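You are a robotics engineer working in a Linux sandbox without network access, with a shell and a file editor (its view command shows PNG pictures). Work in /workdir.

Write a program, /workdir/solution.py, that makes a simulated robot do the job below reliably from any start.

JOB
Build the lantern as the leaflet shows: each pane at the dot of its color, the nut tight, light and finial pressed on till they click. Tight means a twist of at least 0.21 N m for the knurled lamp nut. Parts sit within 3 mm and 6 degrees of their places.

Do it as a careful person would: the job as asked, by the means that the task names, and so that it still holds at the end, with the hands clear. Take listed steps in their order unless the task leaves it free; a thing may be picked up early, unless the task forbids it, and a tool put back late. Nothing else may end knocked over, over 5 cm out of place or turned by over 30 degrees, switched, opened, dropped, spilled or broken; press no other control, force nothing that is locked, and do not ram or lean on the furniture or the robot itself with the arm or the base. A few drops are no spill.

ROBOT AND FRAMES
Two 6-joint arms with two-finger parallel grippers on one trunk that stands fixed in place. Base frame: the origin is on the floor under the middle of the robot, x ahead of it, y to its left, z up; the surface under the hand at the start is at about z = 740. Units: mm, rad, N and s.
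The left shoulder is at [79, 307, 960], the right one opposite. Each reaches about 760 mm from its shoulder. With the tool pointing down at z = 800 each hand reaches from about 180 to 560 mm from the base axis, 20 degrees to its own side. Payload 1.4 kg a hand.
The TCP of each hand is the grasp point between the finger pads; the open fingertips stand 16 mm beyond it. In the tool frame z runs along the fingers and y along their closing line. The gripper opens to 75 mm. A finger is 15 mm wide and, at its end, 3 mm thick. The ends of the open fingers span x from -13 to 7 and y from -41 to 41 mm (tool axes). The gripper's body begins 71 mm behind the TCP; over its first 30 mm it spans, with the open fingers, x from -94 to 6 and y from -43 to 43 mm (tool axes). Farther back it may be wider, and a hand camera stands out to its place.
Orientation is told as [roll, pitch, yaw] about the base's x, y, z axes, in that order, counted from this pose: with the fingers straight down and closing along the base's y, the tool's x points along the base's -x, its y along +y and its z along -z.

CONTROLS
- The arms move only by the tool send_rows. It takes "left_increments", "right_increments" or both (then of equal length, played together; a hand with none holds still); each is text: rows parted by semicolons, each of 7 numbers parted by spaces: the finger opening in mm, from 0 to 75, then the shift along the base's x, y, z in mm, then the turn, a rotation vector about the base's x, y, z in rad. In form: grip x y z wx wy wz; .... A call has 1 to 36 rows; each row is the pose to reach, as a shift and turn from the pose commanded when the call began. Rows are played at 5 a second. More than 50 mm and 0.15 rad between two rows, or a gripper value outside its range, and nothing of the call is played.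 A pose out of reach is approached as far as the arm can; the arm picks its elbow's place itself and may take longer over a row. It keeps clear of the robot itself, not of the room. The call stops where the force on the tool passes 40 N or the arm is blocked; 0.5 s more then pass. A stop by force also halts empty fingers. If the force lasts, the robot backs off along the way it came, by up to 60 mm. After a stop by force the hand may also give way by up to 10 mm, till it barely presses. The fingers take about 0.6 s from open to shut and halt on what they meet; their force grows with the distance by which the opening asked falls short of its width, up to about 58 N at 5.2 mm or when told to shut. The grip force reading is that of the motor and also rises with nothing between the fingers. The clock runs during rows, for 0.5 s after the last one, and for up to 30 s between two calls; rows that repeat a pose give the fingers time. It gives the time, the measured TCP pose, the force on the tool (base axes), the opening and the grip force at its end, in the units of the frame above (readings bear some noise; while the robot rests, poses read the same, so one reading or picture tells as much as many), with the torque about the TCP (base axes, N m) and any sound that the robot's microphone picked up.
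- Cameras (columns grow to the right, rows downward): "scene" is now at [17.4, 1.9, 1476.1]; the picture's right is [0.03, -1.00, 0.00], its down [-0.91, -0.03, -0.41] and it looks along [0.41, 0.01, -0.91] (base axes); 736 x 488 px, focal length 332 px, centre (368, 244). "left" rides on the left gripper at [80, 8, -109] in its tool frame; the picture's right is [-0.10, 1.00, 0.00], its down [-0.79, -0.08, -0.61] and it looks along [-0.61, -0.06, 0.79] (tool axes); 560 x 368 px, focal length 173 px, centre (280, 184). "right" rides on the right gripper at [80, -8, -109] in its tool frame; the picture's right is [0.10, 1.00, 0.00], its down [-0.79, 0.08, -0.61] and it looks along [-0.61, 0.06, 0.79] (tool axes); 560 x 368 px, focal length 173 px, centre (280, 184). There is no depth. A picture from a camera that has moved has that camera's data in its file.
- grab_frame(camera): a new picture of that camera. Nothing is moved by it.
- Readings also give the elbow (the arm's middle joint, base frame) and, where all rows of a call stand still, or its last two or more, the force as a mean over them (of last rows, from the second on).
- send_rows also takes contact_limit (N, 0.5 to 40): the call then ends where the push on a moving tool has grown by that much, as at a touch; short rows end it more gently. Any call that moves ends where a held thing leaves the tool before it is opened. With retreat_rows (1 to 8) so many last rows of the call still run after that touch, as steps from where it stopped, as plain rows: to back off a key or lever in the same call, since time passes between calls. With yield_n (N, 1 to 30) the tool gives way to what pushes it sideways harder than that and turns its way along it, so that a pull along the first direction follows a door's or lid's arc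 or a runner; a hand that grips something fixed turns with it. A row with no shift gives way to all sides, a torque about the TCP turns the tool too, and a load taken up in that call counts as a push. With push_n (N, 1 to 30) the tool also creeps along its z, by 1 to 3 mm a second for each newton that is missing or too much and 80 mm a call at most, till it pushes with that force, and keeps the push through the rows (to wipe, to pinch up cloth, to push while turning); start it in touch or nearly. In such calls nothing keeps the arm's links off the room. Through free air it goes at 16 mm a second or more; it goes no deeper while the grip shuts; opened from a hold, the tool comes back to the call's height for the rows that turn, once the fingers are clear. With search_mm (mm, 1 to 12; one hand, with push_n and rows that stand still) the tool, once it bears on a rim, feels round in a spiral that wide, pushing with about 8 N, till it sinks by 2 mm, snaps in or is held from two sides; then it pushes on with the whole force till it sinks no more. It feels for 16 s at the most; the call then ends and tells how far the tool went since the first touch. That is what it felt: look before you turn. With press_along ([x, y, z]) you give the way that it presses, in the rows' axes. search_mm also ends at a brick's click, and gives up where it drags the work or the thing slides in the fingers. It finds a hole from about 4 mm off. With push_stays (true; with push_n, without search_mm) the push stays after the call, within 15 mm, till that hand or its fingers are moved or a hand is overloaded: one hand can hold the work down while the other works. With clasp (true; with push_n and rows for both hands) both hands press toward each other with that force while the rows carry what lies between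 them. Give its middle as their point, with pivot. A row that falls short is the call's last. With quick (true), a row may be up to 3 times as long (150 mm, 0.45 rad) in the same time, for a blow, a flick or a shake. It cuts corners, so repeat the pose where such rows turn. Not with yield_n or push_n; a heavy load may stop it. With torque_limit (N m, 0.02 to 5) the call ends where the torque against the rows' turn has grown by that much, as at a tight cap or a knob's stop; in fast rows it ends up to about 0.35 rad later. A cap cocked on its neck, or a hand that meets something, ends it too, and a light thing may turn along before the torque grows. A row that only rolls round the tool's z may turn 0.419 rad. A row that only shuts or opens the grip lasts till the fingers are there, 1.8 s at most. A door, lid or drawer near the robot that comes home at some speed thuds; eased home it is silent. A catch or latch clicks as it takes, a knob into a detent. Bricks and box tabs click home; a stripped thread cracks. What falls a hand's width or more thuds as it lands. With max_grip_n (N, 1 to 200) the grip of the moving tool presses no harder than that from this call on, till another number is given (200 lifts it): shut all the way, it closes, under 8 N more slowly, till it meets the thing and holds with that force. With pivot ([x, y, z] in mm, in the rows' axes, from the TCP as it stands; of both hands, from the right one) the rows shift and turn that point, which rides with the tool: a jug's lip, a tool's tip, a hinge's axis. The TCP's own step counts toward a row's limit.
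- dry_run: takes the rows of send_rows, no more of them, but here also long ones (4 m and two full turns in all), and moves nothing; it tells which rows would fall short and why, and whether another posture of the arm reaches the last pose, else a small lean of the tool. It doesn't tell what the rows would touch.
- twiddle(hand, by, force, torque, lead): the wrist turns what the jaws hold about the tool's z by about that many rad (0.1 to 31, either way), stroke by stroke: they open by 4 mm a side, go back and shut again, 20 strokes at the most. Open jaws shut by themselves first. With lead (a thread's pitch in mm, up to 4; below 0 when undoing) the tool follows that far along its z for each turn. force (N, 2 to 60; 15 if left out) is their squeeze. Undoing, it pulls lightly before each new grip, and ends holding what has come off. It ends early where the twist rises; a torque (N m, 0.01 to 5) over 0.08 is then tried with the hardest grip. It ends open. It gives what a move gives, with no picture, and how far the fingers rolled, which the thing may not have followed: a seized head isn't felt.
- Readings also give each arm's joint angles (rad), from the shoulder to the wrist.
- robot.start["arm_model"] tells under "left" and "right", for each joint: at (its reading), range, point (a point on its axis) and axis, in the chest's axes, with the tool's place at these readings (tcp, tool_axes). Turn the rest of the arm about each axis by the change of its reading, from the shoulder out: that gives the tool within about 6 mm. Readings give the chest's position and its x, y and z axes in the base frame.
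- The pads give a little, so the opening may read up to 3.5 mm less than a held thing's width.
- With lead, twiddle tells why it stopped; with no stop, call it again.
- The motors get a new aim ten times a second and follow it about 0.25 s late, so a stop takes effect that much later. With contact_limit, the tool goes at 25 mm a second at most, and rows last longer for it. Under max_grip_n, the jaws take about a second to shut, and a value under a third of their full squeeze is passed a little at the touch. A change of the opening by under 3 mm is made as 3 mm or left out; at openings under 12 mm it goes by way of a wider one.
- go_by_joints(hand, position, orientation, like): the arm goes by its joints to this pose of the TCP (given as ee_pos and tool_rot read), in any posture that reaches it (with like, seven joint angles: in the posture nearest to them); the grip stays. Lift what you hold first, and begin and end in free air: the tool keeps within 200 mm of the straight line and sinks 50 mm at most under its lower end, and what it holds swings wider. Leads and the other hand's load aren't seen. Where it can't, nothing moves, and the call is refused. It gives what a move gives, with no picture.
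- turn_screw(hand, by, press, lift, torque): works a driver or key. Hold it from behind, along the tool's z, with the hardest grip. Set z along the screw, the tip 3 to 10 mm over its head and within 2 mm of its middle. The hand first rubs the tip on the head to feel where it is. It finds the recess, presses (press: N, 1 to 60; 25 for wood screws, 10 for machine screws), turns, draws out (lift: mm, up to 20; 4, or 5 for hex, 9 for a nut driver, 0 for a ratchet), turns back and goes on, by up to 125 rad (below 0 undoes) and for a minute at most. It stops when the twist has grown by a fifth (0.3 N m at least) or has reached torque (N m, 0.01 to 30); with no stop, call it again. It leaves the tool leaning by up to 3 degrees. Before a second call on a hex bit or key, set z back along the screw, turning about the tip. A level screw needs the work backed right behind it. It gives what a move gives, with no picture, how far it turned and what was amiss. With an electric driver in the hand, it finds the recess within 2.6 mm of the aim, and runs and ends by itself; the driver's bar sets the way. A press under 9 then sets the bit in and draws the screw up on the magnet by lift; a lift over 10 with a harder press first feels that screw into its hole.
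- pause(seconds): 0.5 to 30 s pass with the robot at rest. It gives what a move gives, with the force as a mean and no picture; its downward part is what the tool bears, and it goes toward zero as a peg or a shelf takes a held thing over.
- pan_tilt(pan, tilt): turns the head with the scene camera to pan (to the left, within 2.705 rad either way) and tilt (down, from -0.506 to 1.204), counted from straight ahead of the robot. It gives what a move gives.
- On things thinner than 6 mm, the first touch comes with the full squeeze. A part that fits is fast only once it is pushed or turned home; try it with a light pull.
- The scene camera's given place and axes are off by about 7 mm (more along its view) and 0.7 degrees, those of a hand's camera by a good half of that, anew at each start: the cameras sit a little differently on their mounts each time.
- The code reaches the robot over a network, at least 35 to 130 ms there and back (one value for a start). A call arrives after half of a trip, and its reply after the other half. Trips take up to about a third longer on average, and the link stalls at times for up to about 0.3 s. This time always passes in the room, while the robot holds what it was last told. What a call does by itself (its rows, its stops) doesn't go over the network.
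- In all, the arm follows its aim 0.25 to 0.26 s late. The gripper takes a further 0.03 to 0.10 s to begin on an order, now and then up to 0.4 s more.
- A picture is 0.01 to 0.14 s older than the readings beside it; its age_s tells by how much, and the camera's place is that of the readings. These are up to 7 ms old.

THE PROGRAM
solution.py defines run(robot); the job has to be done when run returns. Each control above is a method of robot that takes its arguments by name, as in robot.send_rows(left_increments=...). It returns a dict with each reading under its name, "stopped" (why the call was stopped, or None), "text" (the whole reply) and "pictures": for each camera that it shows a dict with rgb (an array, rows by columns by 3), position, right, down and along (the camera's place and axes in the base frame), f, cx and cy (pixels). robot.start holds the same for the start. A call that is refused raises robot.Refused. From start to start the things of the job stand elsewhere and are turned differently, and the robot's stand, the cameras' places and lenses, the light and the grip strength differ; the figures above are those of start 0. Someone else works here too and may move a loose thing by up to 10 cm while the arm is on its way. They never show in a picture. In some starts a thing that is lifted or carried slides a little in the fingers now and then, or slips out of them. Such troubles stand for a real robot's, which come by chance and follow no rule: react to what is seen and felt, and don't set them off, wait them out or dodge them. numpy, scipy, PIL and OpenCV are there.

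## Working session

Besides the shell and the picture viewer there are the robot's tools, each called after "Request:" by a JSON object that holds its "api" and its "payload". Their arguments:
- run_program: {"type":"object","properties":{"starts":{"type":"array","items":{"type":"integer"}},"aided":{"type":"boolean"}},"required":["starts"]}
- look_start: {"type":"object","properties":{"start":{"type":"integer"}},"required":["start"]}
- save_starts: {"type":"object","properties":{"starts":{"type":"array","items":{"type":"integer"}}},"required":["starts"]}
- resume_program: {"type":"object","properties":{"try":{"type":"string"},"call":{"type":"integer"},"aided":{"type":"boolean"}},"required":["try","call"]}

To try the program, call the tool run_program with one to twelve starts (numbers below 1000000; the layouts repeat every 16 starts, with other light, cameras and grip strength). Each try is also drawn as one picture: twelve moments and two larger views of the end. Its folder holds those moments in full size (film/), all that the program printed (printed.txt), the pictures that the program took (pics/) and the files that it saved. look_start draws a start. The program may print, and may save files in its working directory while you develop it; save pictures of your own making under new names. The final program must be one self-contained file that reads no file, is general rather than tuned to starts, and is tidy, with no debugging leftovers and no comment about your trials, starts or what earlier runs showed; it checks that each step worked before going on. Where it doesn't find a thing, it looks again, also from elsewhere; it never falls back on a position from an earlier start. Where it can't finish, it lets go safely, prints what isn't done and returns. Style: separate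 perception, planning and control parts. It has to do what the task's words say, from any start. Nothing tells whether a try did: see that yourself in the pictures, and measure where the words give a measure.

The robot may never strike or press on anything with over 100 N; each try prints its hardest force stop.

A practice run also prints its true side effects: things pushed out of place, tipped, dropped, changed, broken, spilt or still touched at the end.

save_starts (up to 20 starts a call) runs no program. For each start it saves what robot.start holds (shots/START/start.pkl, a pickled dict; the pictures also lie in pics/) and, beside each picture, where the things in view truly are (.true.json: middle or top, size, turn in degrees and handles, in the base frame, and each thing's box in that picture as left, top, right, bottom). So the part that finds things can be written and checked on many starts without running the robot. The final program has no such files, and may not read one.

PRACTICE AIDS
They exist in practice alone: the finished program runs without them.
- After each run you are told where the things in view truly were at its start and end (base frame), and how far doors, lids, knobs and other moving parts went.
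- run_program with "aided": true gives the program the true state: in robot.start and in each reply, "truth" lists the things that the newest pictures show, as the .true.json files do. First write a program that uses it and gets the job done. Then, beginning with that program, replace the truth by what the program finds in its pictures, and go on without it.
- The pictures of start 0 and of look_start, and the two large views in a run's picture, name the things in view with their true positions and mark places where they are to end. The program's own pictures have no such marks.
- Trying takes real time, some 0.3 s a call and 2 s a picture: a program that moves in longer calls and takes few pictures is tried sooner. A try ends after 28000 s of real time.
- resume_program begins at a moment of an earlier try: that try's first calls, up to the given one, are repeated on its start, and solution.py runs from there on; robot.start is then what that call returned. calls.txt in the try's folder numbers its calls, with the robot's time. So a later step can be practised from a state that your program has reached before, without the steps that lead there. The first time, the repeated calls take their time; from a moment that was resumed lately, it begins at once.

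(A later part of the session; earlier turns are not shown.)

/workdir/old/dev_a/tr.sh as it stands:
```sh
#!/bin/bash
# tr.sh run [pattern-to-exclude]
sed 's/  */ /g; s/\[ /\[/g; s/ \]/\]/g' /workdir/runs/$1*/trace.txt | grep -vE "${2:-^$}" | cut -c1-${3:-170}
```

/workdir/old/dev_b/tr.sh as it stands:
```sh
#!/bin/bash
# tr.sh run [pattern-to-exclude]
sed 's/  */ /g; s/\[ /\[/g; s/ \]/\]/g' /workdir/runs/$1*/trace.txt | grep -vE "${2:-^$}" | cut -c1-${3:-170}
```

```bash
cd /workdir; sed -n 1,290p dev/p8_skills.py
```

```text
# =============================================================================
# Control, part 2: moving both arms, and looking about.
# =============================================================================

class Mover:
    """Takes the arms from one free pose to another."""

    SPEED = 235.0

    def __init__(self, link, world):
        self.link, self.world = link, world

    def try_go(self, goals, grips=None, landing=None):
        """Move one or both arms to their goals, at the same time where they can; tells whether there was a way."""
        grips = {arm: (grips or {}).get(arm, arm.grip) for arm in goals}
        gaps = {arm: arm.gap if arm.load else grips[arm] for arm in goals}
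        routes = plan_routes(self.world, goals, gaps)
        if routes is None:
            return False
        rows = {arm: np.vstack([arm.still(2 * (arm.gap > gaps[arm] + 16)), arm.rows(legs, self.SPEED, arm is landing)])
                for arm, legs in routes.items()}
        if len(rows) == 2:
            second = list(rows)[1]
            delay = least_delay(*(arm_balls(arm, rows[arm], gaps[arm], arm.carried) for arm in rows))
            rows[second] = np.vstack([second.still(delay), rows[second]])
        note('  go', [(arm.name, len(routes[arm]), len(rows[arm])) for arm in rows])
        for arm in rows:
            arm.drift = np.eye(4)
        self.link.play({arm: arm.track(rows[arm], grips[arm]) for arm in rows})
        return True

    def go(self, arm, tool, grip=None, work=None, spots=()):
        """Move an arm; tells whether the other one has gone to one of the spots meanwhile.

        work are the poses that the arm will need next: it lands, and the other arm makes room for them.
        """
        other, landing = self.world.other(arm), None if work is None else arm
        grips = {} if grip is None else {arm: grip}
        for spot in itertools.islice(spots, 3):
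            if self.try_go({arm: tool} if np.allclose(spot, other.pose) else {other: spot, arm: tool}, grips, landing):
                return True
        needs = arm_balls(arm, arm.model.joints(np.array([tool] if work is None else work))[0], Hand.OPEN, arm.carried)
        in_the_way = distances_between(needs, arm_balls(other, other.angles, other.gap, other.carried)).min() < 20
        if (in_the_way or not self.try_go({arm: tool}, grips, landing)) \
                and not self.try_go({other: rest_pose(other), arm: tool}, grips, landing):
            self.rest()
            if not self.try_go({arm: tool}, grips, landing):
                raise Trouble(f"there is no free way for the {arm.name} arm")
        return False

    def rest(self):
        """Take both arms out of the head camera's way."""
        away = [arm for arm in self.world.arms if length((arm.pose - rest_pose(arm))[:3, 3]) > 30]
        if away and not self.try_go({arm: rest_pose(arm) for arm in away}):
            raise Trouble("there is no free way to the rest poses")


class Scout:
    """Finds out where things are."""

    FOUND = {"pane rack": 0.2}
    SHOWS = 0.35

    def __init__(self, link, world, mover):
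        self.link, self.world, self.mover = link, world, mover
        self.head_error = np.eye(4)
        self.views = []

    def survey(self):
        """Find the kit, and calibrate both arms on its base."""
        world = self.world
        for arm in world.arms:
            fit = fit_mount(View(self.link.readings["pictures"][arm.name]), arm.side, arm.gap)
            arm.model.set_mount(fit.values, fit.covariance)
            note('mount', arm.name, fit.quality(), fit.values[:3])
        world.things.append(Thing("unseen", np.eye(4)))
        self.mover.rest()
        world.things.pop()
        groups = {kind: as_delivered(kind) for kind in LOOKS if kind not in ("post", "pane")}
        world.places += [thing.place for group in groups.values() for thing in group[1:]]
        base = groups["base"][0]
        self.find_base(base)
        world.things.append(Thing("leaflet", find_leaflet(self.views[0])))
        missing = [group for group in list(groups.values())[1:] if not self.identify(self.views[0], group, 1)]
        close = [view for arm in world.arms for view in self.calibrate(arm, base)]
        for group in missing:
            self.look_for(group, rests=1)
        self.match_panes(base, close[::3])
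        return base

    def overview(self, pan=0.0):
        self.mover.rest()
        self.link.call("pan_tilt", pan=pan, tilt=1.15)
        view = self.link.picture("scene")
        view.pose = self.head_error @ view.pose
        return view

    def find_base(self, base):
        """Find the base with the head camera, and by its size put that camera's height right."""
        for pan in (0.0, 0.5, -0.5):
            view = self.overview(pan)
            if self.identify(view, [base], 1):
                motion, _ = locate([view], [base], [], 2.0, spread=(4, 4, 15, 0.01, 0.01, 0.03))
                self.head_error = frame(-UP * ((motion @ base.pose)[2, 3] - base.pose[2, 3]))
                view.pose, base.pose = self.head_error @ view.pose, levelled(motion, base.pose) @ base.pose
                return self.keep(view)
        raise Trouble("the base is nowhere to be seen")

    def keep(self, view):
        self.views.append(view)
        seen = shows(view, SPOTS, self.world.standing())
        self.world.bare[seen] |= view.sample(view.colours.bare.astype(np.float32), view.project(SPOTS[seen])) > 0.5

    def calibrate(self, arm, base):
        """Look at the base in several postures, to learn where the arm truly is; gives the views."""
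        views = []
        for _ in range(3):
            for tools in calibration_spots(arm, base):
                if len(tools) and self.world.room(arm, arm.model.joints(tools[0])[0], Hand.OPEN, others=World.NOBODY) > 20:
                    self.mover.go(arm, tools[0])
                    view = arm.picture()
                    seen, quality = sight(view, base, self.world.standing(), (9 if len(views) < 2 else 4) * DEG)
                    miss = length((view.pose @ seen - base.pose)[:3, 3])
                    note('cal', arm.name, quality, difference(view.pose @ seen, base.pose))
                    if quality > 0.45 and miss < (70 if len(views) < 2 else 25):
                        arm.model.learn(view.angles, seen, base.pose)
                        view.pose = base.pose @ inverse(seen)
                        views.append(view)
            if len(views) >= 7:
                return views
            self.look_again(base)
        raise Trouble(f"the {arm.name} camera does not see the base well enough")

    def match_panes(self, base, views):
        """Note for each pane the dot of its colour."""
        world = self.world
        panes, dots = world.of_kind("pane"), dot_hues(views, base, world.standing())
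        group, views = world.group(panes[0]), []
        for attempt in range(4):
            view = self.look_at(panes[2 + attempt].middle + UP * 50) if attempt else self.views[0]
            if view and set_right(view, group, world.standing())[1] > 0.25:
                views.append(view)
                order, lead = match_hues(pane_hues(views, panes, world.standing()), dots)
                note('hues', pane_hues(views, panes, world.standing()) / DEG, dots / DEG, order, lead)
                if lead > 0.2:
                    break
        if not views:
            raise Trouble("the colours of the panes cannot be seen")
        for pane, dot in zip(panes, order):
            pane.dot = dot

    def look_at(self, point):
        """A close picture of a point by the nearer free hand, or None."""
        for arm in sorted(self.world.arms, key=lambda arm: length(point - arm.model.linkage.root)):
            for tool in itertools.islice(look_spots(self.world, arm, point), 0 if arm.load else 3):
                if self.mover.try_go({arm: tool}) or self.mover.try_go({self.world.other(arm): rest_pose(self.world.other(arm)), arm: tool}):
                    return arm.picture()
        return None

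    def identify(self, view, group, rests=None):
        """Search one view for a group of things on the table, and note where it is; tells whether it was found."""
        world, thing = self.world, group[0]
        finds = weigh(search(view, group, world.standing(group), LOOKS[thing.kind][1][:rests]), thing)
        note('search', thing.kind, [round(find.score, 2) for find in finds[:4]], finds[0].pose[:3, 3] if finds else '')
        if not finds or finds[0].score < self.FOUND.get(thing.kind, 0.3):
            return False
        move_all(group, finds[0].pose @ inverse(thing.pose))
        world.things += [member for member in group if member not in world.things]
        thing.place, thing.seated = None, False
        clear = view.focal < 250 and all(finds[0].score > find.score + 0.08 for find in finds[1:])
        thing.sure = clear or thing.kind not in ("finial", "post") or finds[0].score > 0.8
        return True

    def find_in_place(self, view, thing):
        """Check whether a part that got lost has dropped into a place near by."""
        world = self.world
        for place in world.places:
            if place.kind == thing.kind and world.is_free(place) and length((place.pose - thing.pose)[:2, 3]) < 30:
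                landmarks, others = world.group(place.carrier), world.standing([thing])
                if set_right(view, landmarks, others)[1] > self.SHOWS:
                    lowest = np.clip((thing.pose - place.pose)[2, 3], NUT_SEAT - THREAD_START, 0)
                    pose, quality = fit_seated([view], Thing(thing.kind, place.pose), others,
                                               place.hitches(lowest, place.entry + 2))
                    note('in place?', quality, (pose - place.pose)[:3, 3])
                    if quality > 0.45:
                        thing.pose, thing.place, thing.sure = pose, place, True
                        thing.seated = pose[2, 3] - place.pose[2, 3] < 2 and not HANDLING[thing.kind].clicks
                        return True
        return False

    def look_again(self, thing):
        """Find a part or a fixture that is not where it was believed to be."""
        thing.place, self.views = None, []
        self.look_for(self.world.group(thing), thing.middle)

    def look_for(self, group, near=None, rests=None):
        """Search the table for a group of things, first where it is likeliest."""
        world, thing = self.world, group[0]
        chance = np.ones(len(SPOTS)) if near is None else 0.003 + np.exp(-((SPOTS - near)[:, :2] ** 2).sum(axis=1) / 90 ** 2)
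        chance *= world.clearance(SPOTS + UP * 5, group) > 5
        neighbours, taken = cdist(SPOTS, SPOTS) < 110, len(self.views)
        for index in range(taken + 14):
            if index >= taken:
                point = SPOTS[np.argmax((neighbours @ chance) * (chance > 0.1 * chance.max()) + chance)]
                from_head = near is not None and index == (0 if thing.shape.radius > 70 else 2)
                view = self.overview() if from_head else self.look_at(point)
                chance[np.linalg.norm(SPOTS - point, axis=1) < 50] *= 1.0 if from_head else 0.1
                if view is None:
                    continue
                self.keep(view)
            view = self.views[min(index, len(self.views) - 1)]
            if near is not None and self.find_in_place(view, thing) or self.identify(view, group, rests):
                if thing.sure or near is None:
                    return
                chance = 0.003 + np.exp(-((SPOTS - thing.middle)[:, :2] ** 2).sum(axis=1) / 40 ** 2)
                continue
            things, points = world.standing(group), SPOTS + UP * 5
            from_afar = np.linalg.norm(points - view.pose[:3, 3], axis=1) > 330
            chance *= np.where(patches(view, thing.kind, things, points), np.where(from_afar, 30.0, 0.3),
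                               np.where(shows(view, points, things), 0.02, 1.0))
        raise Trouble(f"the {thing.kind} is nowhere to be seen")


# =============================================================================
# Control, part 3: fitting parts. While one hand works, the other one's camera watches from the side.
# =============================================================================

class Fitter:
    """Picks parts and sets them in their places."""

    SHOWS = 0.3
    ABOVE = 3.5
    TRIES = 7

    def __init__(self, link, world, mover):
        self.link, self.world, self.mover = link, world, mover
        self.watched = False

    @staticmethod
    def lose(thing):
        thing.sure, thing.hints = False, [hint for hint in thing.hints if hint.score < 0] + [Find(-0.2, thing.pose)]
        raise Trouble(f"the {thing.kind} is not where it was")

    def aim(self, arm, thing, radius):
        """Look at a thing from the hand above it, and put its pose and the arm's drift right."""
        view, things, group = arm.picture(), self.world.standing(), self.world.group(thing)
        view.pose = arm.drift @ view.pose
        round_one = len(group) == 1 and lean_of(thing.pose) < 0.3 and HANDLING[thing.kind].turns > 6
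        turn = 0.0 if round_one else min(0.4 * radius / group[0].shape.radius, 0.25)
        dump('aim', self.world, arm, [view], thing=thing, radius=radius)
        motion, fit = locate([view], group, things, radius, turn, (3, 3, 2, 0.004, 0.004, 0.08))
        note('aim', thing.kind, fit.quality(), fit.counts, difference(motion @ thing.pose, thing.pose))
        if fit.quality() < (self.SHOWS if radius > 10 else 0.6 * self.SHOWS):
            if radius < 10 and fit.counts.sum() < 20:
                return
            self.lose(group[0])
        level = levelled(motion, group[0].pose)
        move_all(group, level)
        arm.drift, view.pose = level @ inverse(motion) @ arm.drift, level @ inverse(motion) @ view.pose
        if len(group) > 1:
            motion, fit = locate([view], [thing], things, 2.0, spread=(1, 1, 0.5, 0.015, 0.015, 0.03))
            note('  own', fit.quality(), fit.counts, difference(motion @ thing.pose, thing.pose))
            if fit.quality() > 0.7 * self.SHOWS:
                thing.pose = motion @ thing.pose
            elif radius > 10 and fit.counts.sum() > 20:
                self.lose(thing)

    def take(self, move, lift):
        """Close the hand on a part, with room above to lift it by so much."""
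        arm, thing, grip = move.arm, move.thing, move.grip
        self.mover.go(arm, shifted(move.tool, UP * HOVER), opening(grip), column(move.tool, lift, 50))
        self.watched = False
        grasp = inverse(thing.pose) @ move.tool
        for radius, height in ((14.0, 9.0), (4.0, 0.0)):
            self.aim(arm, thing, radius)
            arm.come_down(shifted(inverse(arm.drift) @ thing.pose @ grasp, UP * height))
        miss = apply(inverse(arm.drift @ arm.pose) @ thing.pose @ grasp, Hand.PINCH) - Hand.PINCH
        arm.send(arm.still(2), 0, max_grip_n=HANDLING[thing.kind].squeeze)
        note('shut', miss, brief(arm))
        if not max(1.2, grip.width - 5) < arm.gap < grip.width + 3:
            self.lose(thing)
        arm.load, arm.width, arm.in_tool = thing, arm.gap, shifted(inverse(grip.pose), miss * (1, 0, 1))
        thing.place, thing.seated, thing.hints = None, False, []

    def carry(self, move):
        """Bring a part to its place, set it in and let go."""
        lift = lift_for(move.thing)
        self.take(move, lift)
```

```bash
cd /workdir; sed -n 290,545p dev/p8_skills.py
```

```text
        self.take(move, lift)
        move.thing.presses = 0
        move.arm.rise(lift)
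        self.put(move)

    def put(self, move):
        arm, place, other = move.arm, move.place, self.world.other(move.arm)
        tool = place.pose @ move.spin @ inverse(arm.in_tool)
        spots = watch_spots(self.world, arm, tool, place) if place.carrier else ()
        self.watched = self.mover.go(arm, shifted(tool, UP * (place.entry + 15)), None,
                                     column(tool, place.entry + 25, 50), spots)
        clicks = self.link.clicks
        if place.carrier:
            self.watched = self.watched or self.watch_from(other, spots)
            self.insert(move, spots)
            if HANDLING[place.kind].clicks or self.offset(move)[2] > 2.5:
                arm.press((6, 10, 14, 18) if HANDLING[place.kind].clicks else (8,), clicks)
        else:
            arm.lower(30)
        self.release(move, self.link.clicks > clicks)

    def press_home(self, move):
        """Take hold of a part that is in its place but not home, and press it down."""
        clicks = self.link.clicks
        self.take(move, HOVER)
        move.thing.presses += 1
        move.arm.press((10, 15, 20, 25, 30) if HANDLING[move.thing.kind].clicks else (8, 14), clicks)
        self.release(move, self.link.clicks > clicks)

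    def release(self, move, clicked=False):
        """Let go of the held part at its place, and see whether it sits there."""
        arm, thing, place = move.arm, move.thing, move.place
        thing.pose = place.pose @ move.spin
        thing.place, thing.sure = (place, True) if place.carrier else (None, False)
        arm.open(arm.gap + 16)
        arm.rise(HOVER)
        if place.carrier and HANDLING[thing.kind].clicks:
            note('clicked', clicked, clicked and self.seat_gap(arm, Thing(thing.kind, thing.pose), place))
            thing.seated = clicked or self.seat_gap(arm, thing, place) < 1.2 * thing.presses > 0
        elif place.carrier:
            thing.seated = self.seat_gap(arm, thing, place) < 2

    def withdraw(self, move):
        """Take the hand up, with its part unless that has slipped out, is safely in or is stuck."""
        arm = move.arm
        if arm.load and arm.holds:
            if self.is_in(move):
                return self.release(move)
            if not arm.rise(np.clip(move.place.entry + 25 - self.offset(move)[2], HOVER, 200), contact_limit=22):
                return
        if arm.load:
            arm.load.pose, arm.load.sure = arm.load_pose, False
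        if not arm.grip:
            arm.open(arm.gap + 16)
        arm.rise(HOVER)

    def watch_from(self, watcher, spots, away=0.0):
        """Take the watching hand to the next of the spots that lies so far away; tells whether it got to one."""
        spots = (spot for spot in spots if length((spot - watcher.pose)[:3, 3]) >= away)
        return any(self.mover.try_go({watcher: spot}) for spot in itertools.islice(spots, 6))

    def pictures(self, arm):
        views = [arm.picture()]
        if self.watched:
            views.append(self.world.other(arm).picture())
            views[1].blockers.append((Hand.shape(arm.side, round(arm.gap)), inverse(views[1].pose) @ views[0].tool, 2.0))
        return views

    def measure(self, move, slide=2.5):
        """See how the held part stands to its fixture, and put both and the arm's drift right."""
        arm, landmarks, views = move.arm, self.world.group(move.place.carrier), self.pictures(move.arm)
        dump('measure', self.world, arm, views, landmarks=landmarks, slide=slide)
        for slide in (slide, 14.0):
            seen = fit_load(views, move.thing.kind, arm.in_tool, arm.model.mount(), landmarks, self.world.standing(), slide)
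            note('  measure', seen.part, seen.marks, 'slid', difference(seen.slid @ landmarks[0].pose, landmarks[0].pose)[[0, 1, 5]],
                 'dG', difference(seen.in_tool, arm.in_tool), 'drift', difference(seen.tool, views[0].tool)[:3])
            if seen.marks < 0.8 * self.SHOWS:
                self.lose(landmarks[0])
            if seen.part > self.SHOWS:
                move_all(landmarks, levelled(seen.slid, landmarks[0].pose))
                arm.in_tool, arm.drift = seen.in_tool, seen.tool @ inverse(views[0].tool)
                return
        raise Trouble(f"the {move.thing.kind} has shifted in the hand")

    @staticmethod
    def offset(move):
        """How far the held part's tip is from where it is to end."""
        return apply(move.arm.load_pose, move.place.tip) - apply(move.place.pose, move.place.tip)

    def align(self, move, gate, bias, tries=4):
        """Bring the held part just over a gate, till it is seen to be in line with it."""
        arm = move.arm
        for attempt in range(tries):
            above = UP * (gate.height + self.ABOVE) + bias
            goal, miss = shifted(move.place.pose @ move.spin, above), self.offset(move) - above
            turn = length(difference(goal, arm.load_pose)[3:])
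            note('align', round(gate.height), miss, difference(arm.load_pose, goal)[3:] / DEG)
            if max(length(miss[:2]) / gate.tolerance, turn / DEG / max(1.0, gate.tolerance)) < 1 + attempt / tries \
                    and 1.5 - self.ABOVE < miss[2] < 15:
                return
            arm.settle(inverse(arm.drift) @ goal @ inverse(arm.in_tool), apply(arm.in_tool, move.place.tip),
                       0.8 * gate.tolerance)
            self.measure(move)

    def is_in(self, move):
        offset = self.offset(move)
        return move.place.carrier and offset[2] < move.place.safe and length(offset[:2]) < 3

    def insert(self, move, spots):
        """Lower the held part from gate to gate till it is safely in.

        Where it is blocked the hand feels about, and if that fails lines it up anew over the gate.
        Later the watcher looks from elsewhere, and at last the aim is varied a little.
        """
        arm, place = move.arm, move.place
        gate, blocks = place.gates[0], 0
        self.measure(move, 6.0)
        while blocks < self.TRIES:
            self.align(move, gate, heading(2.4 * blocks) * 0.8 * (blocks > 2))
            below = next((other for other in place.gates if other.height < gate.height), None)
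            end = below.height + self.ABOVE if below else -2.0
            arm.lower(self.offset(move)[2] - end)
            note('sank', self.offset(move), brief(arm))
            if self.offset(move)[2] > max(end + 3, place.safe):
                arm.send(arm.still(3), search_mm=4, **arm.pushing(5))
                note('felt', self.offset(move), brief(arm))
                arm.lower(self.offset(move)[2] - end)
            if not self.is_in(move) or self.offset(move)[2] > 2.5:
                self.measure(move)
            height = self.offset(move)[2]
            note('at', self.offset(move))
            if self.is_in(move):
                return
            if below and height < end + 3:
                gate = below
                continue
            blocks += 1
            gate = min((other for other in place.gates if other.height > height - 3), default=place.gates[0])
            note('blocked', blocks, gate)
            if height < gate.height - 3:
                arm.rise(gate.height - height, 50.0)
            if blocks == 2 and self.watch_from(self.world.other(arm), spots, 120.0):
                self.watched = True
                self.measure(move)
        raise Trouble(f"the {move.thing.kind} does not go in")

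    def seat_gap(self, arm, thing, place):
        """How far above its seat a part is seen after it was let go."""
        things = [other for other in self.world.standing() if other.place is not place]
        landmarks = [other for other in self.world.group(place.carrier) if other in things]
        views = self.pictures(arm)
        dump('seat', self.world, arm, views, thing=thing, landmarks=landmarks)
        views = [view for view in views if set_right(view, landmarks, things + [thing])[1] > 0.8 * self.SHOWS]
        if not views:
            self.lose(landmarks[0])
        pose, quality = fit_seated(views, thing, things, place.hitches(0, place.safe + 5))
        note('seat', thing.kind, len(views), quality, difference(pose, thing.pose))
        if quality < 0.7 * self.SHOWS:
            self.lose(thing)
        gap = pose[2, 3] - thing.pose[2, 3]
        if gap > 2:
            thing.pose = pose
        return gap


class Screwer:
    """Turns the nut down its thread stroke by stroke, and tightens it. Headings are those of the tool about the rod."""

    GAP = 48.0
    SNUG, TIGHT = 0.15, 0.3

    def __init__(self, world, mover, nut):
        self.world, self.mover, self.nut = world, mover, nut
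        self.strokes = plan_strokes(world, nut)
        if self.strokes is None:
            raise Trouble("no hand can turn the nut")
        self.arm, self.start, self.heading = self.strokes.arm, self.strokes.high - 0.2, self.strokes.door
        self.bias = np.zeros(3)
        note('strokes', self.arm.name, np.array(self.strokes[2:]) / DEG)

    def tool_at(self, angle, lift=0.0):
        return inverse(self.arm.drift) @ upright(self.nut.pose[:3, 3] + UP * lift, angle) @ self.strokes.grip

    def arc(self, first, last, step, lift=0.0):
        count = max(1, math.ceil(abs(last - first) / step))
        return np.array([self.tool_at(angle, lift) for angle in np.linspace(first, last, count + 1)[1:]])

    def swing(self, tools, bias=0.0):
        """Open the fingers and go quickly round the rod."""
        tools[:, :3, 3] += np.linspace(0, 2, len(tools)).clip(0, 1)[:, None] * bias
        rows = self.arm.model.joints(tools)[0]
        self.arm.send(np.vstack([self.arm.still(1), rows, rows[-1]]), self.GAP, quick=True)

    def look(self):
        """Put the arm's drift and the nut's height right."""
        arm, nut, things = self.arm, self.nut, self.world.standing()
        view, landmarks = arm.picture(), self.world.group(nut)
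        view.pose = arm.drift @ view.pose
        dump('screw', self.world, arm, [view], landmarks=landmarks)
        motion, quality = set_right(view, landmarks, things)
        if quality < Fitter.SHOWS:
            Fitter.lose(landmarks[0])
        arm.drift = motion @ arm.drift
        nut.pose = shifted(nut.pose, UP * 0.5 * (fit_seated([view], nut, things, np.outer((-1, -0.5, 0, 0.5, 1), UP))[0] - nut.pose)[2, 3])
        note('  look', quality, 'nut', nut.pose[2, 3] - BASE_TOP, 'drift', difference(arm.drift @ arm.pose, arm.pose))

    def wind_up(self):
        """Go a little past the start of the stroke and come forward to it, till the nut is seen between the pads."""
        high = self.strokes.high
        for attempt in range(4):
            learning = attempt == 0 and self.heading < self.start - 2
            self.swing(np.concatenate([self.arc(self.heading, high, 0.36, 3.0), [self.tool_at(high, 3.0)],
                                       self.arc(high, self.start, 0.07)]), self.bias * learning)
            self.heading = self.start
            self.look()
            miss = apply(self.tool_at(self.start), Hand.PINCH) - apply(self.arm.pose, Hand.PINCH)
            note('  swung', miss)
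            self.bias += 0.8 * miss * learning
            if length(miss[:2]) < 2 and abs(miss[2]) < 1.3:
                break

    def stroke(self, snug):
        """Grip the nut and turn it, pressing a little; tells whether the twist ended it."""
        arm, tool = self.arm, self.arm.pose
        before = arm.reading("ft_torque")
        rows = arm.model.joints(self.arc(self.start, self.strokes.low, 0.06 if snug else 0.14))[0][:32]
        stopped = arm.send(np.vstack([arm.still(1), rows]), 0, max_grip_n=58, **arm.pushing(8 if snug else 3),
                           torque_limit=self.TIGHT if snug else self.SNUG)
        self.heading += wrap(difference(arm.pose, tool)[5] + 2) - 2
        note('stroke', snug, stopped, (self.start - self.heading) / DEG, before, brief(arm))
        if arm.gap < HANDLING["nut"].width - 5:
            Fitter.lose(self.nut)
        return stopped

    def screw_home(self):
        arm, nut, door = self.arm, self.nut, self.strokes.door
        arm.drift = np.eye(4)
        sweep = self.arc(self.strokes.low - 0.1, self.strokes.high, 0.4)
        self.mover.go(arm, self.tool_at(door, HOVER), self.GAP, np.concatenate([sweep, [self.tool_at(door, HOVER)]]))
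        self.look()
        arm.come_down(self.tool_at(door, 3.0))
        seat, snug, tight, run = BASE_TOP + NUT_SEAT, False, False, 0.0
        while not tight and run < THREAD_START - NUT_SEAT + 4 * PITCH:
            self.wind_up()
            stopped = self.stroke(snug)
            advance = PITCH * (self.start - self.heading) / (2 * math.pi)
            run += max(advance, 0.2)
            nut.pose[2, 3] = max(seat, nut.pose[2, 3] - advance)
            tight = snug and stopped and nut.pose[2, 3] < seat + 1.5
            snug = stopped or (snug and nut.pose[2, 3] < seat + 0.5)
        self.swing(self.arc(self.heading, door, 0.36, 3.0))
        arm.rise(HOVER)
        if not tight:
            raise Trouble("the nut does not come tight")
```

```bash
cd /workdir; cat dev/lib.py dev/x1.py dev/bench.py dev/tr.sh dev/devrun.py dev/build.py; ls runs/031_start20; dev/tr.sh 031_start20 | head -120
```

```text
exec(open('/workdir/dev/load.py').read())
import rec
exec(compile(open('/workdir/dev/x1.py').read(),'/workdir/dev/x1.py','exec'))
exec(compile(open('/workdir/dev/bench.py').read(),'/workdir/dev/bench.py','exec'))
"""dev harness: logging, dumps, checkpoints"""
import io,traceback
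_R=[None]
def note(*a):
    if _R[0]: _R[0].note(*[np.round(x,2) if isinstance(x,(np.ndarray,float)) else x for x in a])
def begin(robot,n=0):
    _R[0]=rec.Recorder(robot,n); return _R[0]
def brief(arm,r=None):
    r=r or arm.link.readings; h=arm.name
    return 'F %s T %s gap %.1f/%.0f %s'%(np.round(r.get(h+'_mean force',r[h+'_wrist_force']),1),np.round(r[h+'_ft_torque'],2),arm.gap,r[h+'_grip_force'],extra(r))
def extra(r):
    return ' | '.join(l for l in r['text'].split('\n') if not l.startswith(('left_','right_','clock','chest','head','left joints','right joints')))
class _P(pickle.Pickler):
    def persistent_id(s,o):
        if isinstance(o,Link): return ('link',)
        if isinstance(o,Shape):
            for k,v in SHAPES.items():
                if v is o: return ('shape',k)
        if isinstance(o,View): return ('view',)
class _U(pickle.Unpickler):
    link=None
    def persistent_load(s,p): return s.link if p[0]=='link' else SHAPES[p[1]] if p[0]=='shape' else None
    def find_class(s,m,n): return globals()[n] if m in('lib','__main__','solution',__name__) else super().find_class(m,n)
def _dumps(o):
    b=io.BytesIO()
    try: _P(b).dump(o)
    except Exception as e: note('PICKLE',e)
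    return b.getvalue()
def _loads(b,link=None): u=_U(io.BytesIO(b)); u.link=link; return u.load()
def dump(tag,W,arm,views,**kw):
    if _R[0] and _R[0].robot.__class__.__name__!='Mock':
        d=dict(tag=tag,n=_R[0].n,things=W.standing(),kind=arm.load and arm.load.kind,in_tool=arm.in_tool,side=arm.side,gaps=(arm.gap,W.other(arm).gap),
               mounts=(arm.model.mount(),W.other(arm).model.mount()),poses=[v.pose for v in views],tools=[v.tool for v in views],**kw)
        with open('dumps.pkl','ab') as f: pickle.dump(_dumps(d),f)
def checkpoint(job,why=''):
    if _R[0]:
        rd={k:v for k,v in job.link.readings.items() if k!='pictures'}
        with open('cks.pkl','ab') as f: pickle.dump((_R[0].n,_dumps(job),rd,why),f)
        if _R[0].robot.__class__.__name__!='Mock': note('checkpoint')
def loads(path):
    f=open(path,'rb')
    while True:
        try: yield pickle.load(f)
        except EOFError: return
def rundir(run): return sorted(glob.glob(f'/workdir/runs/{run}') or glob.glob(f'/workdir/runs/{run}*')+glob.glob(f'/workdir/mruns/{run}*'))[0]
def restore(robot,run,n=None):
    C=list(loads(rundir(run)+'/cks.pkl')); c=[c for c in C if c[0]==n or c[3]==n][0]
    if robot is None: robot=type('R',(),dict(start=c[2]))
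    job=_loads(c[1],Link(robot)); job.scout.views=[]; return job
"""offline replay of measurements"""
def cases(run,tag='measure'):
    L=rec.read(run)
    for d in map(_loads,loads(rundir(run)+'/dumps.pkl')):
        if d['tag']!=tag: continue
        k=len(d['poses']); d['pics']=[list(L[d['n']-k+1+i][3]['pictures'].values())[0] for i in range(k)]; d['run']=run
        yield d
def scene(d):
    vs=[View(p) for p in d['pics']]
    for v,P,T,g,M,s in zip(vs,d['poses'],d['tools'],d['gaps'],d['mounts'],(d['side'],-d['side'])):
        v.pose=P.copy(); v.tool=T; v.blockers=[(Hand.shape(s,round(g)),inverse(M),1.5)]
    if len(vs)>1: vs[1].blockers.append((Hand.shape(d['side'],round(d['gaps'][0])),inverse(vs[1].pose)@vs[0].tool,2.0))
    return vs
def overlay(v,group,things,sc=2,half=None,centre=None,label=None):
    im=cv2.resize(v.rgb[:,:,::-1].clip(0,255).astype(np.uint8),None,fx=sc,fy=sc,interpolation=cv2.INTER_CUBIC)
    for i,t in enumerate(group):
        for p in v.project(Outline(v,[t],things).points): cv2.circle(im,tuple(int(round(x)) for x in (p+0.5)*sc-0.5),1,(255,0,255) if i else (255,255,0),-1)
    if half:
        h=np.broadcast_to(half,2); c=np.clip(v.project(group[0].middle if centre is None else centre),h,v.size-h).astype(int); im=im[(c[1]-h[1])*sc:(c[1]+h[1])*sc,(c[0]-h[0])*sc:(c[0]+h[0])*sc].copy()
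    im=im[::-1,::-1].copy() if v.focal<250 else im
    if label: cv2.putText(im,str(label),(3,14),0,0.5,(0,255,255),1)
    return im
class Done(BaseException): pass
class Replay:
    """feeds recorded replies; stops after call `until` or when the calls differ in kind"""
    class Refused(Exception): pass
    def __init__(s,run,until=10**6,n=0):
        s.L=rec.read(run); s.start=s.L[n][3]; s.n=n; s.until=until
    def __getattr__(s,name):
        def call(**kw):
            s.n+=1
            if s.n>s.until or s.n not in s.L or s.L[s.n][0]!=name: raise Done(s.n,name)
            return s.L[s.n][3]
        return call
def replay(run,until,work=lambda job:(job.prepare(),job.build())):
    job=Job(Replay(run,until))
    try: work(job)
    except Done as e: print('replay ended',e)
    return job
#!/bin/bash
# tr.sh run [pattern-to-exclude] [width]
f=$(ls -d /workdir/runs/$1/trace.txt /workdir/mruns/$1/trace.txt 2>/dev/null)
[ -z "$f" ] && f=$(ls -d /workdir/runs/$1*/trace.txt /workdir/mruns/$1*/trace.txt 2>/dev/null)
sed 's/  */ /g; s/\[ /\[/g; s/ \]/\]/g' $f | grep -vE "${2:-^$}" | cut -c1-${3:-170}
def run(robot):
    robot=begin(robot); job=Job(robot); job.PATIENCE=4
    try:
        job.prepare(); steps=job.steps; failed=0
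        for places in steps:
            job.steps=[places]
            try: job.build()
            except Exception:
                note(traceback.format_exc()); failed+=1
                if failed>1: break
                job.draw_back()
        job.steps=steps
    except Exception: note(traceback.format_exc())
    job.finish(); note('END',job.link.readings.get('clock'))
"""build.py dev|final: one self-contained solution.py"""
import sys,glob,ast,re
src=''.join(open(f).read() for f in sorted(glob.glob('/workdir/dev/p[0-9]*.py')))
if sys.argv[1]=='final':
    lines=src.split('\n'); kill=set()
    for n in ast.walk(ast.parse(src)):
        if isinstance(n,ast.Expr) and isinstance(n.value,ast.Call) and getattr(n.value.func,'id','') in('note','dump','checkpoint'): kill|=set(range(n.lineno-1,n.end_lineno))
    src=open('/workdir/dev/head.txt').read()+'\n'.join(l for i,l in enumerate(lines) if i not in kill)
else:
    src="import os\nos.environ['OMP_NUM_THREADS']=os.environ['OPENBLAS_NUM_THREADS']='1'\nimport pickle,glob,time,sys,types\n_m=sys.modules['lib']=types.ModuleType('lib'); __name__='lib'\n"+src+open('/workdir/dev/rec.py').read()+open('/workdir/dev/x1.py').read().replace('rec.Recorder','Recorder')+open('/workdir/dev/'+(sys.argv[2] if len(sys.argv)>2 else 'devrun.py')).read()+'_m.__dict__.update(globals())\nfor _c in list(globals().values()):\n    if isinstance(_c,type) and issubclass(_c,tuple): _c.__module__="lib"\n'
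compile(src,'solution.py','exec'); open('/workdir/solution.py','w').write(src); print(len(src.split('\n')),'lines')
calls.txt
cks.pkl
dumps.pkl
film
film.png
log.pkl
pics
printed.txt
solution.py
trace.txt
[0] mount left 0.91 [2.07 3.64 2.31]
[0] mount right 0.89 [1.36 0.1 -5.06]
[0] go [('left', 1, 8), ('right', 1, 8)]
[3] search base [0.73, 0.22, 0.13] [409.46 126.22 764.]
[3] search roof [0.69, 0.15] [343.22 379.46 740.]
[3] search post rack [0.53, 0.14] [529.29 323.03 740.]
[3] search pane rack [0.36, 0.2] [497.53 -118.33 740.]
[3] search light [0.58, 0.19, 0.03] [363.81 -53.32 740.]
[3] search tube [0.51, 0.14] [583.5 148.16 740.]
[3] search cap [0.56, 0.12, 0.04, 0.03] [360.19 -263.53 740.]
[3] search nut [0.68, 0.16, 0.06, 0.03] [225.71 96.63 740.]
[3] search bead [0.5] [224.95 -171.87 740.]
[3] search finial [0.32, 0.24, 0.1, 0.05] [242.05 -48.13 748.]
[3] go [('left', 1, 11)]
[5] cal left 0.8 [6.500e-01 -3.134e+01 5.900e-01 -5.000e-02 1.000e-02 -2.000e-02]
[5] go [('left', 1, 10)]
[7] cal left 0.76 [0.78 0.68 -0.33 -0. -0. 0.]
[7] go [('left', 1, 17)]
[9] cal left 0.8 [0.53 0.59 0.08 0. -0. -0.]
[9] go [('left', 1, 11)]
[11] cal left 0.75 [0.9 1.28 -0.39 -0.01 -0.01 0.]
[11] go [('left', 1, 10)]
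[13] cal left 0.83 [-0.72 -1.22 -0.36 -0. 0. -0.]
[13] go [('left', 1, 10)]
[15] cal left 0.83 [0.69 0.77 1.01 -0. -0. 0.]
[15] go [('left', 1, 7)]
[17] cal left 0.83 [-0.73 -1.69 0.18 -0. -0. -0.]
[17] go [('left', 1, 12)]
[19] cal left 0.83 [-0.72 0.3 -0.09 0. 0. 0.]
[19] go [('left', 1, 13)]
[21] cal left 0.81 [0.06 -0.24 -0.22 0. 0. -0.]
[21] go [('left', 1, 7)]
[23] cal left 0.79 [-0.03 -0.23 0.29 -0. 0. -0.]
[23] go [('left', 1, 13), ('right', 1, 16)]
[25] cal right 0.82 [-0.84 -7.73 -0.91 0.03 0.03 -0.01]
[25] go [('right', 1, 10)]
[27] cal right 0.83 [-0.16 -0.11 1.14 0. -0. 0.01]
[27] go [('right', 1, 17)]
[29] cal right 0.84 [0.4 -0.21 0.64 0. 0. 0.]
[29] go [('right', 1, 11)]
[31] cal right 0.77 [-0.97 1.36 -0.03 0.01 -0.01 -0.]
[31] go [('right', 1, 10)]
[33] cal right 0.84 [-0.15 0.51 -1.61 0. 0. -0.]
[33] go [('right', 1, 10)]
[35] cal right 0.83 [-0.55 0.62 1.96 0. -0. 0.]
[35] go [('right', 1, 7)]
[37] cal right 0.83 [1.42 -1.78 -0.72 0. 0. -0.]
[37] go [('right', 1, 12)]
[39] cal right 0.81 [0.8 -0.53 -0.28 -0. 0. -0.]
[39] go [('right', 1, 12)]
[41] cal right 0.82 [-1.02 0.27 -0.85 -0. 0. 0.]
[41] go [('right', 1, 7)]
[43] cal right 0.83 [0.19 -0.24 1.02 -0. 0. -0.]
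[43] hues [-65.59 88.2 -6.75 -143.88 47.42 -35.45] [-52.31 -77.78 -156.73 126.97 56.95 1.96] [1 3 5 2 4 0] 0.47
[43] checkpoint
[43] MOVE carry light right 1.25 tilt 55.0 from [363.81 -53.32 740.] to [407.95 125.67 764.] clock 66.9
[43] go [('right', 2, 22)]
[45] aim light 0.57 [136] [0.76 -1.49 -0.42 0. -0. 0.]
[47] aim light 0.6 [136] [-0.61 -0.72 0.81 0. 0. 0.]
[49] shut [-0.37 1.01 0.75] F [-2.2 -1. 3.3] T [0.04 0.01 0.03] gap 48.6/51 
[50] go [('left', 1, 14), ('right', 2, 22)]
[53] fit [0.65 0.51 0.76 0.77] [97 102 122 160] sd [0.37 0.21 0.63]
[53] measure 0.59 0.76 slid [-0.21 -1.91 -0.] dG [-0.09 -0.14 0.86 0. -0.01 -0.] drift [-0.62 0.8 0.85]
[53] align 168 [-2.34 2.11 13.28] [0.14 -0.14 0.38]
[54] settle [0.27 0.77 0.53]
[56] fit [0.62 0.57 0.79 0.76] [105 105 132 146] sd [0.38 0.27 0.58]
[56] measure 0.61 0.76 slid [0.32 0.07 0.] dG [-0.12 0.02 0.74 -0. 0. 0.] drift [-0.81 0.36 0.99]
[56] align 168 [0.21 0.71 0.34] [-0.16 0.22 0.13]
[57] sank [-3.000e-02 1.100e-01 1.425e+02] F [-0.2 1.2 3.1] T [-0.03 0.13 0.04] gap 48.6/51 
[59] fit [0.59 0.53 0.78 0.72] [105 101 163 141] sd [0.32 0.26 0.48]
[59] measure 0.56 0.72 slid [0.27 0.62 -0.] dG [-0.44 0.31 0.64 -0. -0.01 -0.] drift [-0.65 0.06 1.26]
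[59] at [2.4000e-01 -1.1000e-01 1.4277e+02]
[59] align 139 [0.24 -0.11 0.27] [0.31 -0.22 0.23]
[60] stopped: stopped in row 30 (right hand): the force on the tool changed by as much as was asked; the commanded pose now lies on the row's line, as far along as the to
[60] sank [0.77 1.74 10.1] F [0.1 2.4 -4.8] T [0.07 -0.07 -0.03] gap 48.6/51 stopped in row 30 (right hand): the force on the tool changed by as much as was asked; the co
[62] fit [0.68 0.6 0.75 0.66] [107 23 259 151] sd [0.24 0.23 0.33]
[62] measure 0.68 0.66 slid [0.45 0.79 0.] dG [-0.35 0.14 -0.25 0. 0.03 -0.01] drift [-0.88 -0.12 -1.28]
[62] at [0.07 0.13 7.94]
[63] press 6 -4.37 F [-6.9 -6. 8.3] T [-0.01 -0.04 -0.08] gap 48.6/51 
[64] press 6 -0.4 F [-6. -4.9 9.7] T [-0.09 0.06 -0.03] gap 48.6/51 
[65] press 10 -0.01 F [-8.8 -7.6 13.5] T [-0.17 0.02 -0.1] gap 48.6/51 
[66] heard: snap
[66] press 14 -6.59 F [-9.1 -9.3 14.7] T [-0.04 0.04 0.04] gap 48.9/51 heard: snap
[70] seat light 2 0.69 [-0.12 -0.15 0.34 0.01 -0.01 -0.]
[70] clicked True 0.34
[70] checkpoint
[70] MOVE carry tube left 1.01 tilt 60.0 from [583.5 148.16 740.] to [408.78 125.24 780.] clock 111.4
[70] go [('right', 2, 20), ('left', 1, 21)]
[72] aim tube 0.61 [132] [1.58 -0.43 0.09 -0. 0. -0.]
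[74] aim tube 0.62 [80] [0.44 -1.14 0.28 -0. -0. -0.]
[76] shut [1.46 -0.19 0.39] F [-2.7 1.4 3.6] T [0.1 0.1 0.02] gap 37.3/13 
[77] go [('right', 1, 18), ('left', 2, 26)]
[80] fit [0.7 0.23 0.75 0.67] [66 70 46 59] sd [0.2 0.23 0.58]
[80] measure 0.47 0.67 slid [-0.56 1.27 -0.] dG [0.43 0.77 -0.24 -0.01 0.01 0.01] drift [0.87 -0. -0.06]
[80] align 152 [-0.99 0.37 12.76] [0.42 0.81 -0.18]
[81] sank [0.15 -0.55 12.6] F [0.4 -0.2 2.2] T [0.03 0.07 -0.02] gap 37.3/13 
[82] stopped: stopped in row 3 (left hand): it sank and bears again, or is held from two sides; the commanded pose is now the measured one
[82] felt [3.77 2.53 1.33] F [-1.3 -0.2 7.2] T [0.02 0.16 0.] gap 37.0/13 the left tool went since the first touch: [-3.0, 0.7, -5.7] | stopped in row 3 (left hand): it s
[84] fit [0.73 0. 0.79 0.69] [58 0 230 47] sd [0.34 0.22 0.94]
[84] measure 0.73 0.69 slid [2.56 1.75 0.] dG [-1.5 -0.38 0.58 0. -0.02 -0.] drift [-0.93 -1.06 -0.3]
[84] at [0.58 0.19 2.26]
[88] seat tube 2 0.69 [0.13 0.15 0.2 -0. 0.01 0.]
[88] checkpoint
[88] MOVE carry post left 1.2 tilt 20.0 from [482.05 297.55 763.3] to [469.63 94.21 764.] clock 153.0
[88] go [('left', 3, 31)]
[90] aim post 0.43 [765] [-0.94 -3.31 0.38 0. 0. 0.]
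[90] own 0.45 [149] [-0.04 0.24 0.02 0. 0. -0.]
[92] aim post 0.42 [655] [-0.03 -0.12 0.57 -0. 0. 0.]
[92] own 0.44 [148] [-0.2 -0.02 -0.09 -0. 0. 0.01]
[94] shut [0.6 0.07 0.11] F [-2.6 1. 2.2] T [0.02 0.07 -0.07] gap 18.1/51 
[95] go [('right', 2, 12), ('left', 3, 19)]
[98] fit [0.42 0.38 0.77 0.78] [146 140 312 343] sd [0.22 0.12 0.28]
[98] measure 0.4 0.77 slid [-1.32 0.48 0.] dG [-1.08 0.86 0.24 -0. -0.02 0.01] drift [-0.39 1.63 0.04]
[98] align 16 [-0.33 1.75 15.98] [0.51 -1.48 -0.75]
[99] settle [2.34 0.85 -0.07]
[100] settle [-0.91 0.72 -0.52]
[101] settle [-0.34 -1.07 1.36]
[102] settle [-0.73 -0.28 0.78]
[104] fit [0.44 0.38 0.74 0.82] [146 137 313 323] sd [0.22 0.12 0.27]
[104] measure 0.42 0.74 slid [-0.21 0.07 0.] dG [0.11 0.01 0.46 0. 0. 0.01] drift [-0.49 2.03 -0.05]
```

```bash
cd /workdir; dev/tr.sh 031_start20 | sed -n 120,200p; grep -h "aim post" runs/031_start*/trace.txt | awk '{print $4}' | head -0; for s in 16 17 18 19 20 21 22 23 24 25 26 27; do echo "$s: $(grep -m1 'search post rack' runs/031_start$s/trace.txt | cut -c1-80) | $(grep -m4 -A1 'aim post' runs/031_start$s/trace.txt | grep -E 'aim post|own' | awk '{printf "%s ", ($2=="own"?$3:$4)}')"; done
```

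```text
[104] measure 0.42 0.74 slid [-0.21 0.07 0.] dG [0.11 0.01 0.46 0. 0. 0.01] drift [-0.49 2.03 -0.05]
[104] align 16 [-0.64 0.13 0.22] [0.11 0.2 -0.42]
[105] stopped: stopped in row 4 (left hand): the force on the tool changed by as much as was asked; the commanded pose now lies on the row's line, as far along as the too
[105] sank [-0.24 0.94 16.24] F [-3.6 1.9 -0.7] T [0.04 -0.04 0.02] gap 18.1/51 stopped in row 4 (left hand): the force on the tool changed by as much as was asked; the c
[106] felt [0.51 0.32 14.62] F [-2. 1.2 7.4] T [0.12 0.03 0.1] gap 18.1/51 the left tool went since the first touch: [-0.1, 0.6, -0.1]
[107] stopped: stopped in row 3 (left hand): the force on the tool changed by as much as was asked; the commanded pose now lies on the row's line, as far along as the too
[109] fit [0.4 0.41 0.74 0.77] [133 128 308 313] sd [0.21 0.12 0.28]
[109] measure 0.41 0.74 slid [0.5 0.19 -0.] dG [-0.03 -0.18 -0.23 0. 0. 0.] drift [-0.89 0.99 0.21]
[109] at [-0.04 -1.29 16.41]
[109] blocked 1 Gate(height=16.0, tolerance=0.7)
[109] align 16 [-0.04 -1.29 -3.09] [-0.99 -0.32 -0.82]
[110] settle [-2.07 3.15 -0.61]
[111] settle [-1.01 0.78 0.41]
[112] settle [0.36 -1.52 0.32]
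[113] settle [-0.71 0.1 0.07]
[115] fit [0.39 0.38 0.72 0.78] [132 135 310 324] sd [0.22 0.12 0.26]
[115] measure 0.39 0.72 slid [-0.15 -0.46 -0.] dG [0.11 -0.01 -0.09 0. 0. 0.] drift [-0.51 1.62 0.05]
[115] align 16 [-0.25 1.36 -0.03] [0.15 0.27 0.21]
[116] settle [-0.31 0.02 -0.17]
[118] fit [0.44 0.35 0.73 0.78] [131 135 311 322] sd [0.22 0.13 0.28]
[118] measure 0.4 0.73 slid [-0.04 0.11 0.] dG [0.16 0.02 -0.03 0. -0. 0.] drift [-0.43 1.56 0.04]
[118] align 16 [-0.33 -0.08 -0.2] [0.06 -0.15 -0.41]
[119] stopped: stopped in row 5 (left hand): the force on the tool changed by as much as was asked; the commanded pose now lies on the row's line, as far along as the too
[119] sank [2.5 -0.54 17.51] F [-7.3 3.8 -0.2] T [-0.05 -0.11 0.01] gap 18.1/51 stopped in row 5 (left hand): the force on the tool changed by as much as was asked; the c
[120] felt [3.14 -1.66 15.] F [-1.8 1.1 7.3] T [0.08 0.03 -0.02] gap 18.1/51 the left tool went since the first touch: [0.5, 0.4, -0.1]
[121] stopped: stopped in row 3 (left hand): the force on the tool changed by as much as was asked; the commanded pose now lies on the row's line, as far along as the too
[123] fit [0.39 0.38 0.73 0.81] [126 126 297 311] sd [0.21 0.12 0.27]
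[123] measure 0.39 0.73 slid [0.19 0.18 0.] dG [-0.27 -0.1 -0.12 0. -0. -0.] drift [-0.59 1.18 -0.01]
[123] at [3.6 -2.28 16.46]
[123] blocked 2 Gate(height=16.0, tolerance=0.7)
[123] go [('right', 2, 11)]
[126] fit [0.37 0.41 0.75 0.78] [126 115 297 443] sd [0.34 0.12 0.41]
[126] measure 0.39 0.75 slid [0.55 -0.9 -0.] dG [-0.37 -0.01 -0.02 -0. -0. -0.] drift [-0.09 0.22 -0.02]
[126] align 16 [4.13 -2.33 -2.81] [-1. -1.39 -0.36]
[127] settle [-0.71 2.85 -0.1]
[128] settle [-1.2 0.76 0.24]
[129] settle [-0.11 -0.8 1.3]
[130] settle [0.17 1.01 -0.97]
[131] settle [-1.16 -0.13 -0.17]
[132] settle [0.19 -0.04 -0.23]
[134] fit [0.39 0.48 0.76 0.79] [131 125 311 452] sd [0.3 0.12 0.37]
[134] measure 0.44 0.76 slid [-0.06 -0.24 -0.] dG [0.39 -0.22 0.11 0. 0.01 0.] drift [0.06 0.66 0.19]
[134] align 16 [0.03 0.52 -0.25] [-0.39 0.21 0.04]
[135] stopped: stopped in row 5 (left hand): the force on the tool changed by as much as was asked; the commanded pose now lies on the row's line, as far along as the too
[135] sank [0.43 0.13 16.67] F [-8.2 4.8 0.5] T [0.01 -0.01 0.] gap 18.1/51 stopped in row 5 (left hand): the force on the tool changed by as much as was asked; the comma
[136] felt [1.07 0.21 15.51] F [-1.9 1.1 7.3] T [0.13 0.1 0.1] gap 18.1/51 the left tool went since the first touch: [0.1, 0.6, 0.0]
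[137] stopped: stopped in row 4 (left hand): the force on the tool changed by as much as was asked; the commanded pose now lies on the row's line, as far along as the too
[139] fit [0.42 0.43 0.77 0.79] [126 120 301 443] sd [0.31 0.12 0.4]
[139] measure 0.43 0.77 slid [0.22 0.41 0.] dG [1.06 0.38 -0.22 -0.01 0.02 0.] drift [-0.28 0.09 0.14]
[139] at [0.67 0.2 16.03]
[139] blocked 3 Gate(height=16.0, tolerance=0.7)
[139] align 16 [0.18 -0.43 -3.47] [-0.29 0.8 -0.33]
[140] settle [-2.92 3.08 -0.11]
[141] settle [-1.16 0.06 -0.18]
[142] settle [1.6 0.65 1.21]
[143] settle [-1.02 -0.36 -0.96]
[144] settle [-0.41 0.08 -1.52]
[145] settle [-0.55 -1.01 -1.1]
[147] fit [0.42 0.48 0.77 0.8] [132 131 306 450] sd [0.29 0.13 0.36]
[147] measure 0.45 0.77 slid [-0.39 -0.39 -0.] dG [-0.03 -0.31 0.26 0.01 -0. 0.] drift [-0.02 0.86 -0.41]
[147] align 16 [0.18 -0.18 -1.88] [-0.15 -0.09 -0.24]
[148] stopped: stopped in row 4 (left hand): the force on the tool changed by as much as was asked; the commanded pose now lies on the row's line, as far along as the too
[148] sank [1.25 1.18 15.63] F [-5.1 2.6 1.1] T [0.09 -0.02 0.] gap 18.1/51 stopped in row 4 (left hand): the force on the tool changed by as much as was asked; the comma
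[149] felt [2.65 2.01 14.78] F [-1.5 0.8 7.4] T [0.12 0.06 0.11] gap 18.1/51 the left tool went since the first touch: [0.2, 0.4, 0.0]
[150] stopped: stopped in row 4 (left hand): the force on the tool changed by as much as was asked; the commanded pose now lies on the row's line, as far along as the too
[152] fit [0.42 0.45 0.77 0.8] [127 123 304 444] sd [0.29 0.11 0.37]
[152] measure 0.44 0.77 slid [0.35 0.6 0.] dG [0.32 0.24 -0.32 -0. 0.01 0.] drift [-0.5 0.02 0.13]
[152] at [1.52 0.05 16.19]
[152] blocked 4 Gate(height=16.0, tolerance=0.7)
[152] align 16 [2.31 0.19 -3.31] [-0.58 -0.36 -0.33]
[153] settle [-4.04 3.03 -0.32]
[154] settle [-0.33 1.28 -0.71]
[155] settle [0.25 -0.4 0.38]
[157] fit [0.4 0.43 0.76 0.79] [132 131 306 452] sd [0.29 0.13 0.41]
[157] measure 0.42 0.76 slid [-0.3 -0.64 -0.] dG [-0.56 -0.28 0.61 0. -0.01 -0.] drift [-0.09 1.06 -0.27]
[157] align 16 [1.96 1.07 -0.4] [-0.21 -0.91 0.37]
[158] settle [0.86 -0.24 0.1]
[159] settle [-0.02 -0.17 0.48]
[161] fit [0.4 0.43 0.76 0.8] [132 131 311 452] sd [0.3 0.13 0.4]
[161] measure 0.42 0.76 slid [0.13 -0.03 -0.] dG [0.1 0.13 0.21 -0. 0. -0.] drift [-0.22 1. 0.24]
[161] align 16 [-0.36 -0.08 0.76] [0.02 0.38 0.05]
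16: [3] search post rack [0.57] [443.31 210.48 740.  ] | 0.63 0.74 0.62 0.69 0.67 0.66 0.63 0.6 
17: [3] search post rack [0.52] [499.58 186.05 740.  ] | 0.59 0.64 0.58 0.73 0.59 0.76 0.57 0.69 
18: [3] search post rack [0.64, 0.15] [499.9  205.15 740.  ] | 0.57 0.55 0.56 0.56 0.57 0.49 0.58 0.53 
19: [3] search post rack [0.6] [485.49 332.39 740.  ] | 0.57 0.5 0.57 0.51 0.64 0.7 0.57 0.55 
20: [3] search post rack [0.53, 0.14] [529.29 323.03 740.  ] | 0.43 0.45 0.42 0.44 0.39 0.47 0.44 0.46 
21: [3] search post rack [0.54, 0.12] [566.44 157.78 740.  ] | 0.64 0.64 0.64 0.62 0.66 0.55 0.62 0.58 
22: [3] search post rack [0.53, 0.18] [525.97 226.81 740.  ] | 0.61 0.64 0.57 0.56 0.63 0.74 0.6 0.67 
23: [3] search post rack [0.5] [547.72 256.19 740.  ] | 0.6 0.58 0.58 0.51 0.63 0.72 0.55 0.62 
24: [3] search post rack [0.59] [538.89 279.39 740.  ] | 0.58 0.54 0.58 0.6 0.6 0.58 0.6 0.62 
25: [3] search post rack [0.61, 0.24] [484.84 227.52 740.  ] | 0.63 0.75 0.65 0.77 0.67 0.66 0.64 0.61 
26: [3] search post rack [0.56, 0.11] [477.75 132.08 740.  ] | 0.73 0.71 0.69 0.68 0.62 0.58 0.61 0.52 
27: [3] search post rack [0.54, 0.15, 0.15] [532.03 312.48 740.  ] | 0.62 0.65 0.62 0.63 0.6 0.7 0.62 0.72 
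```

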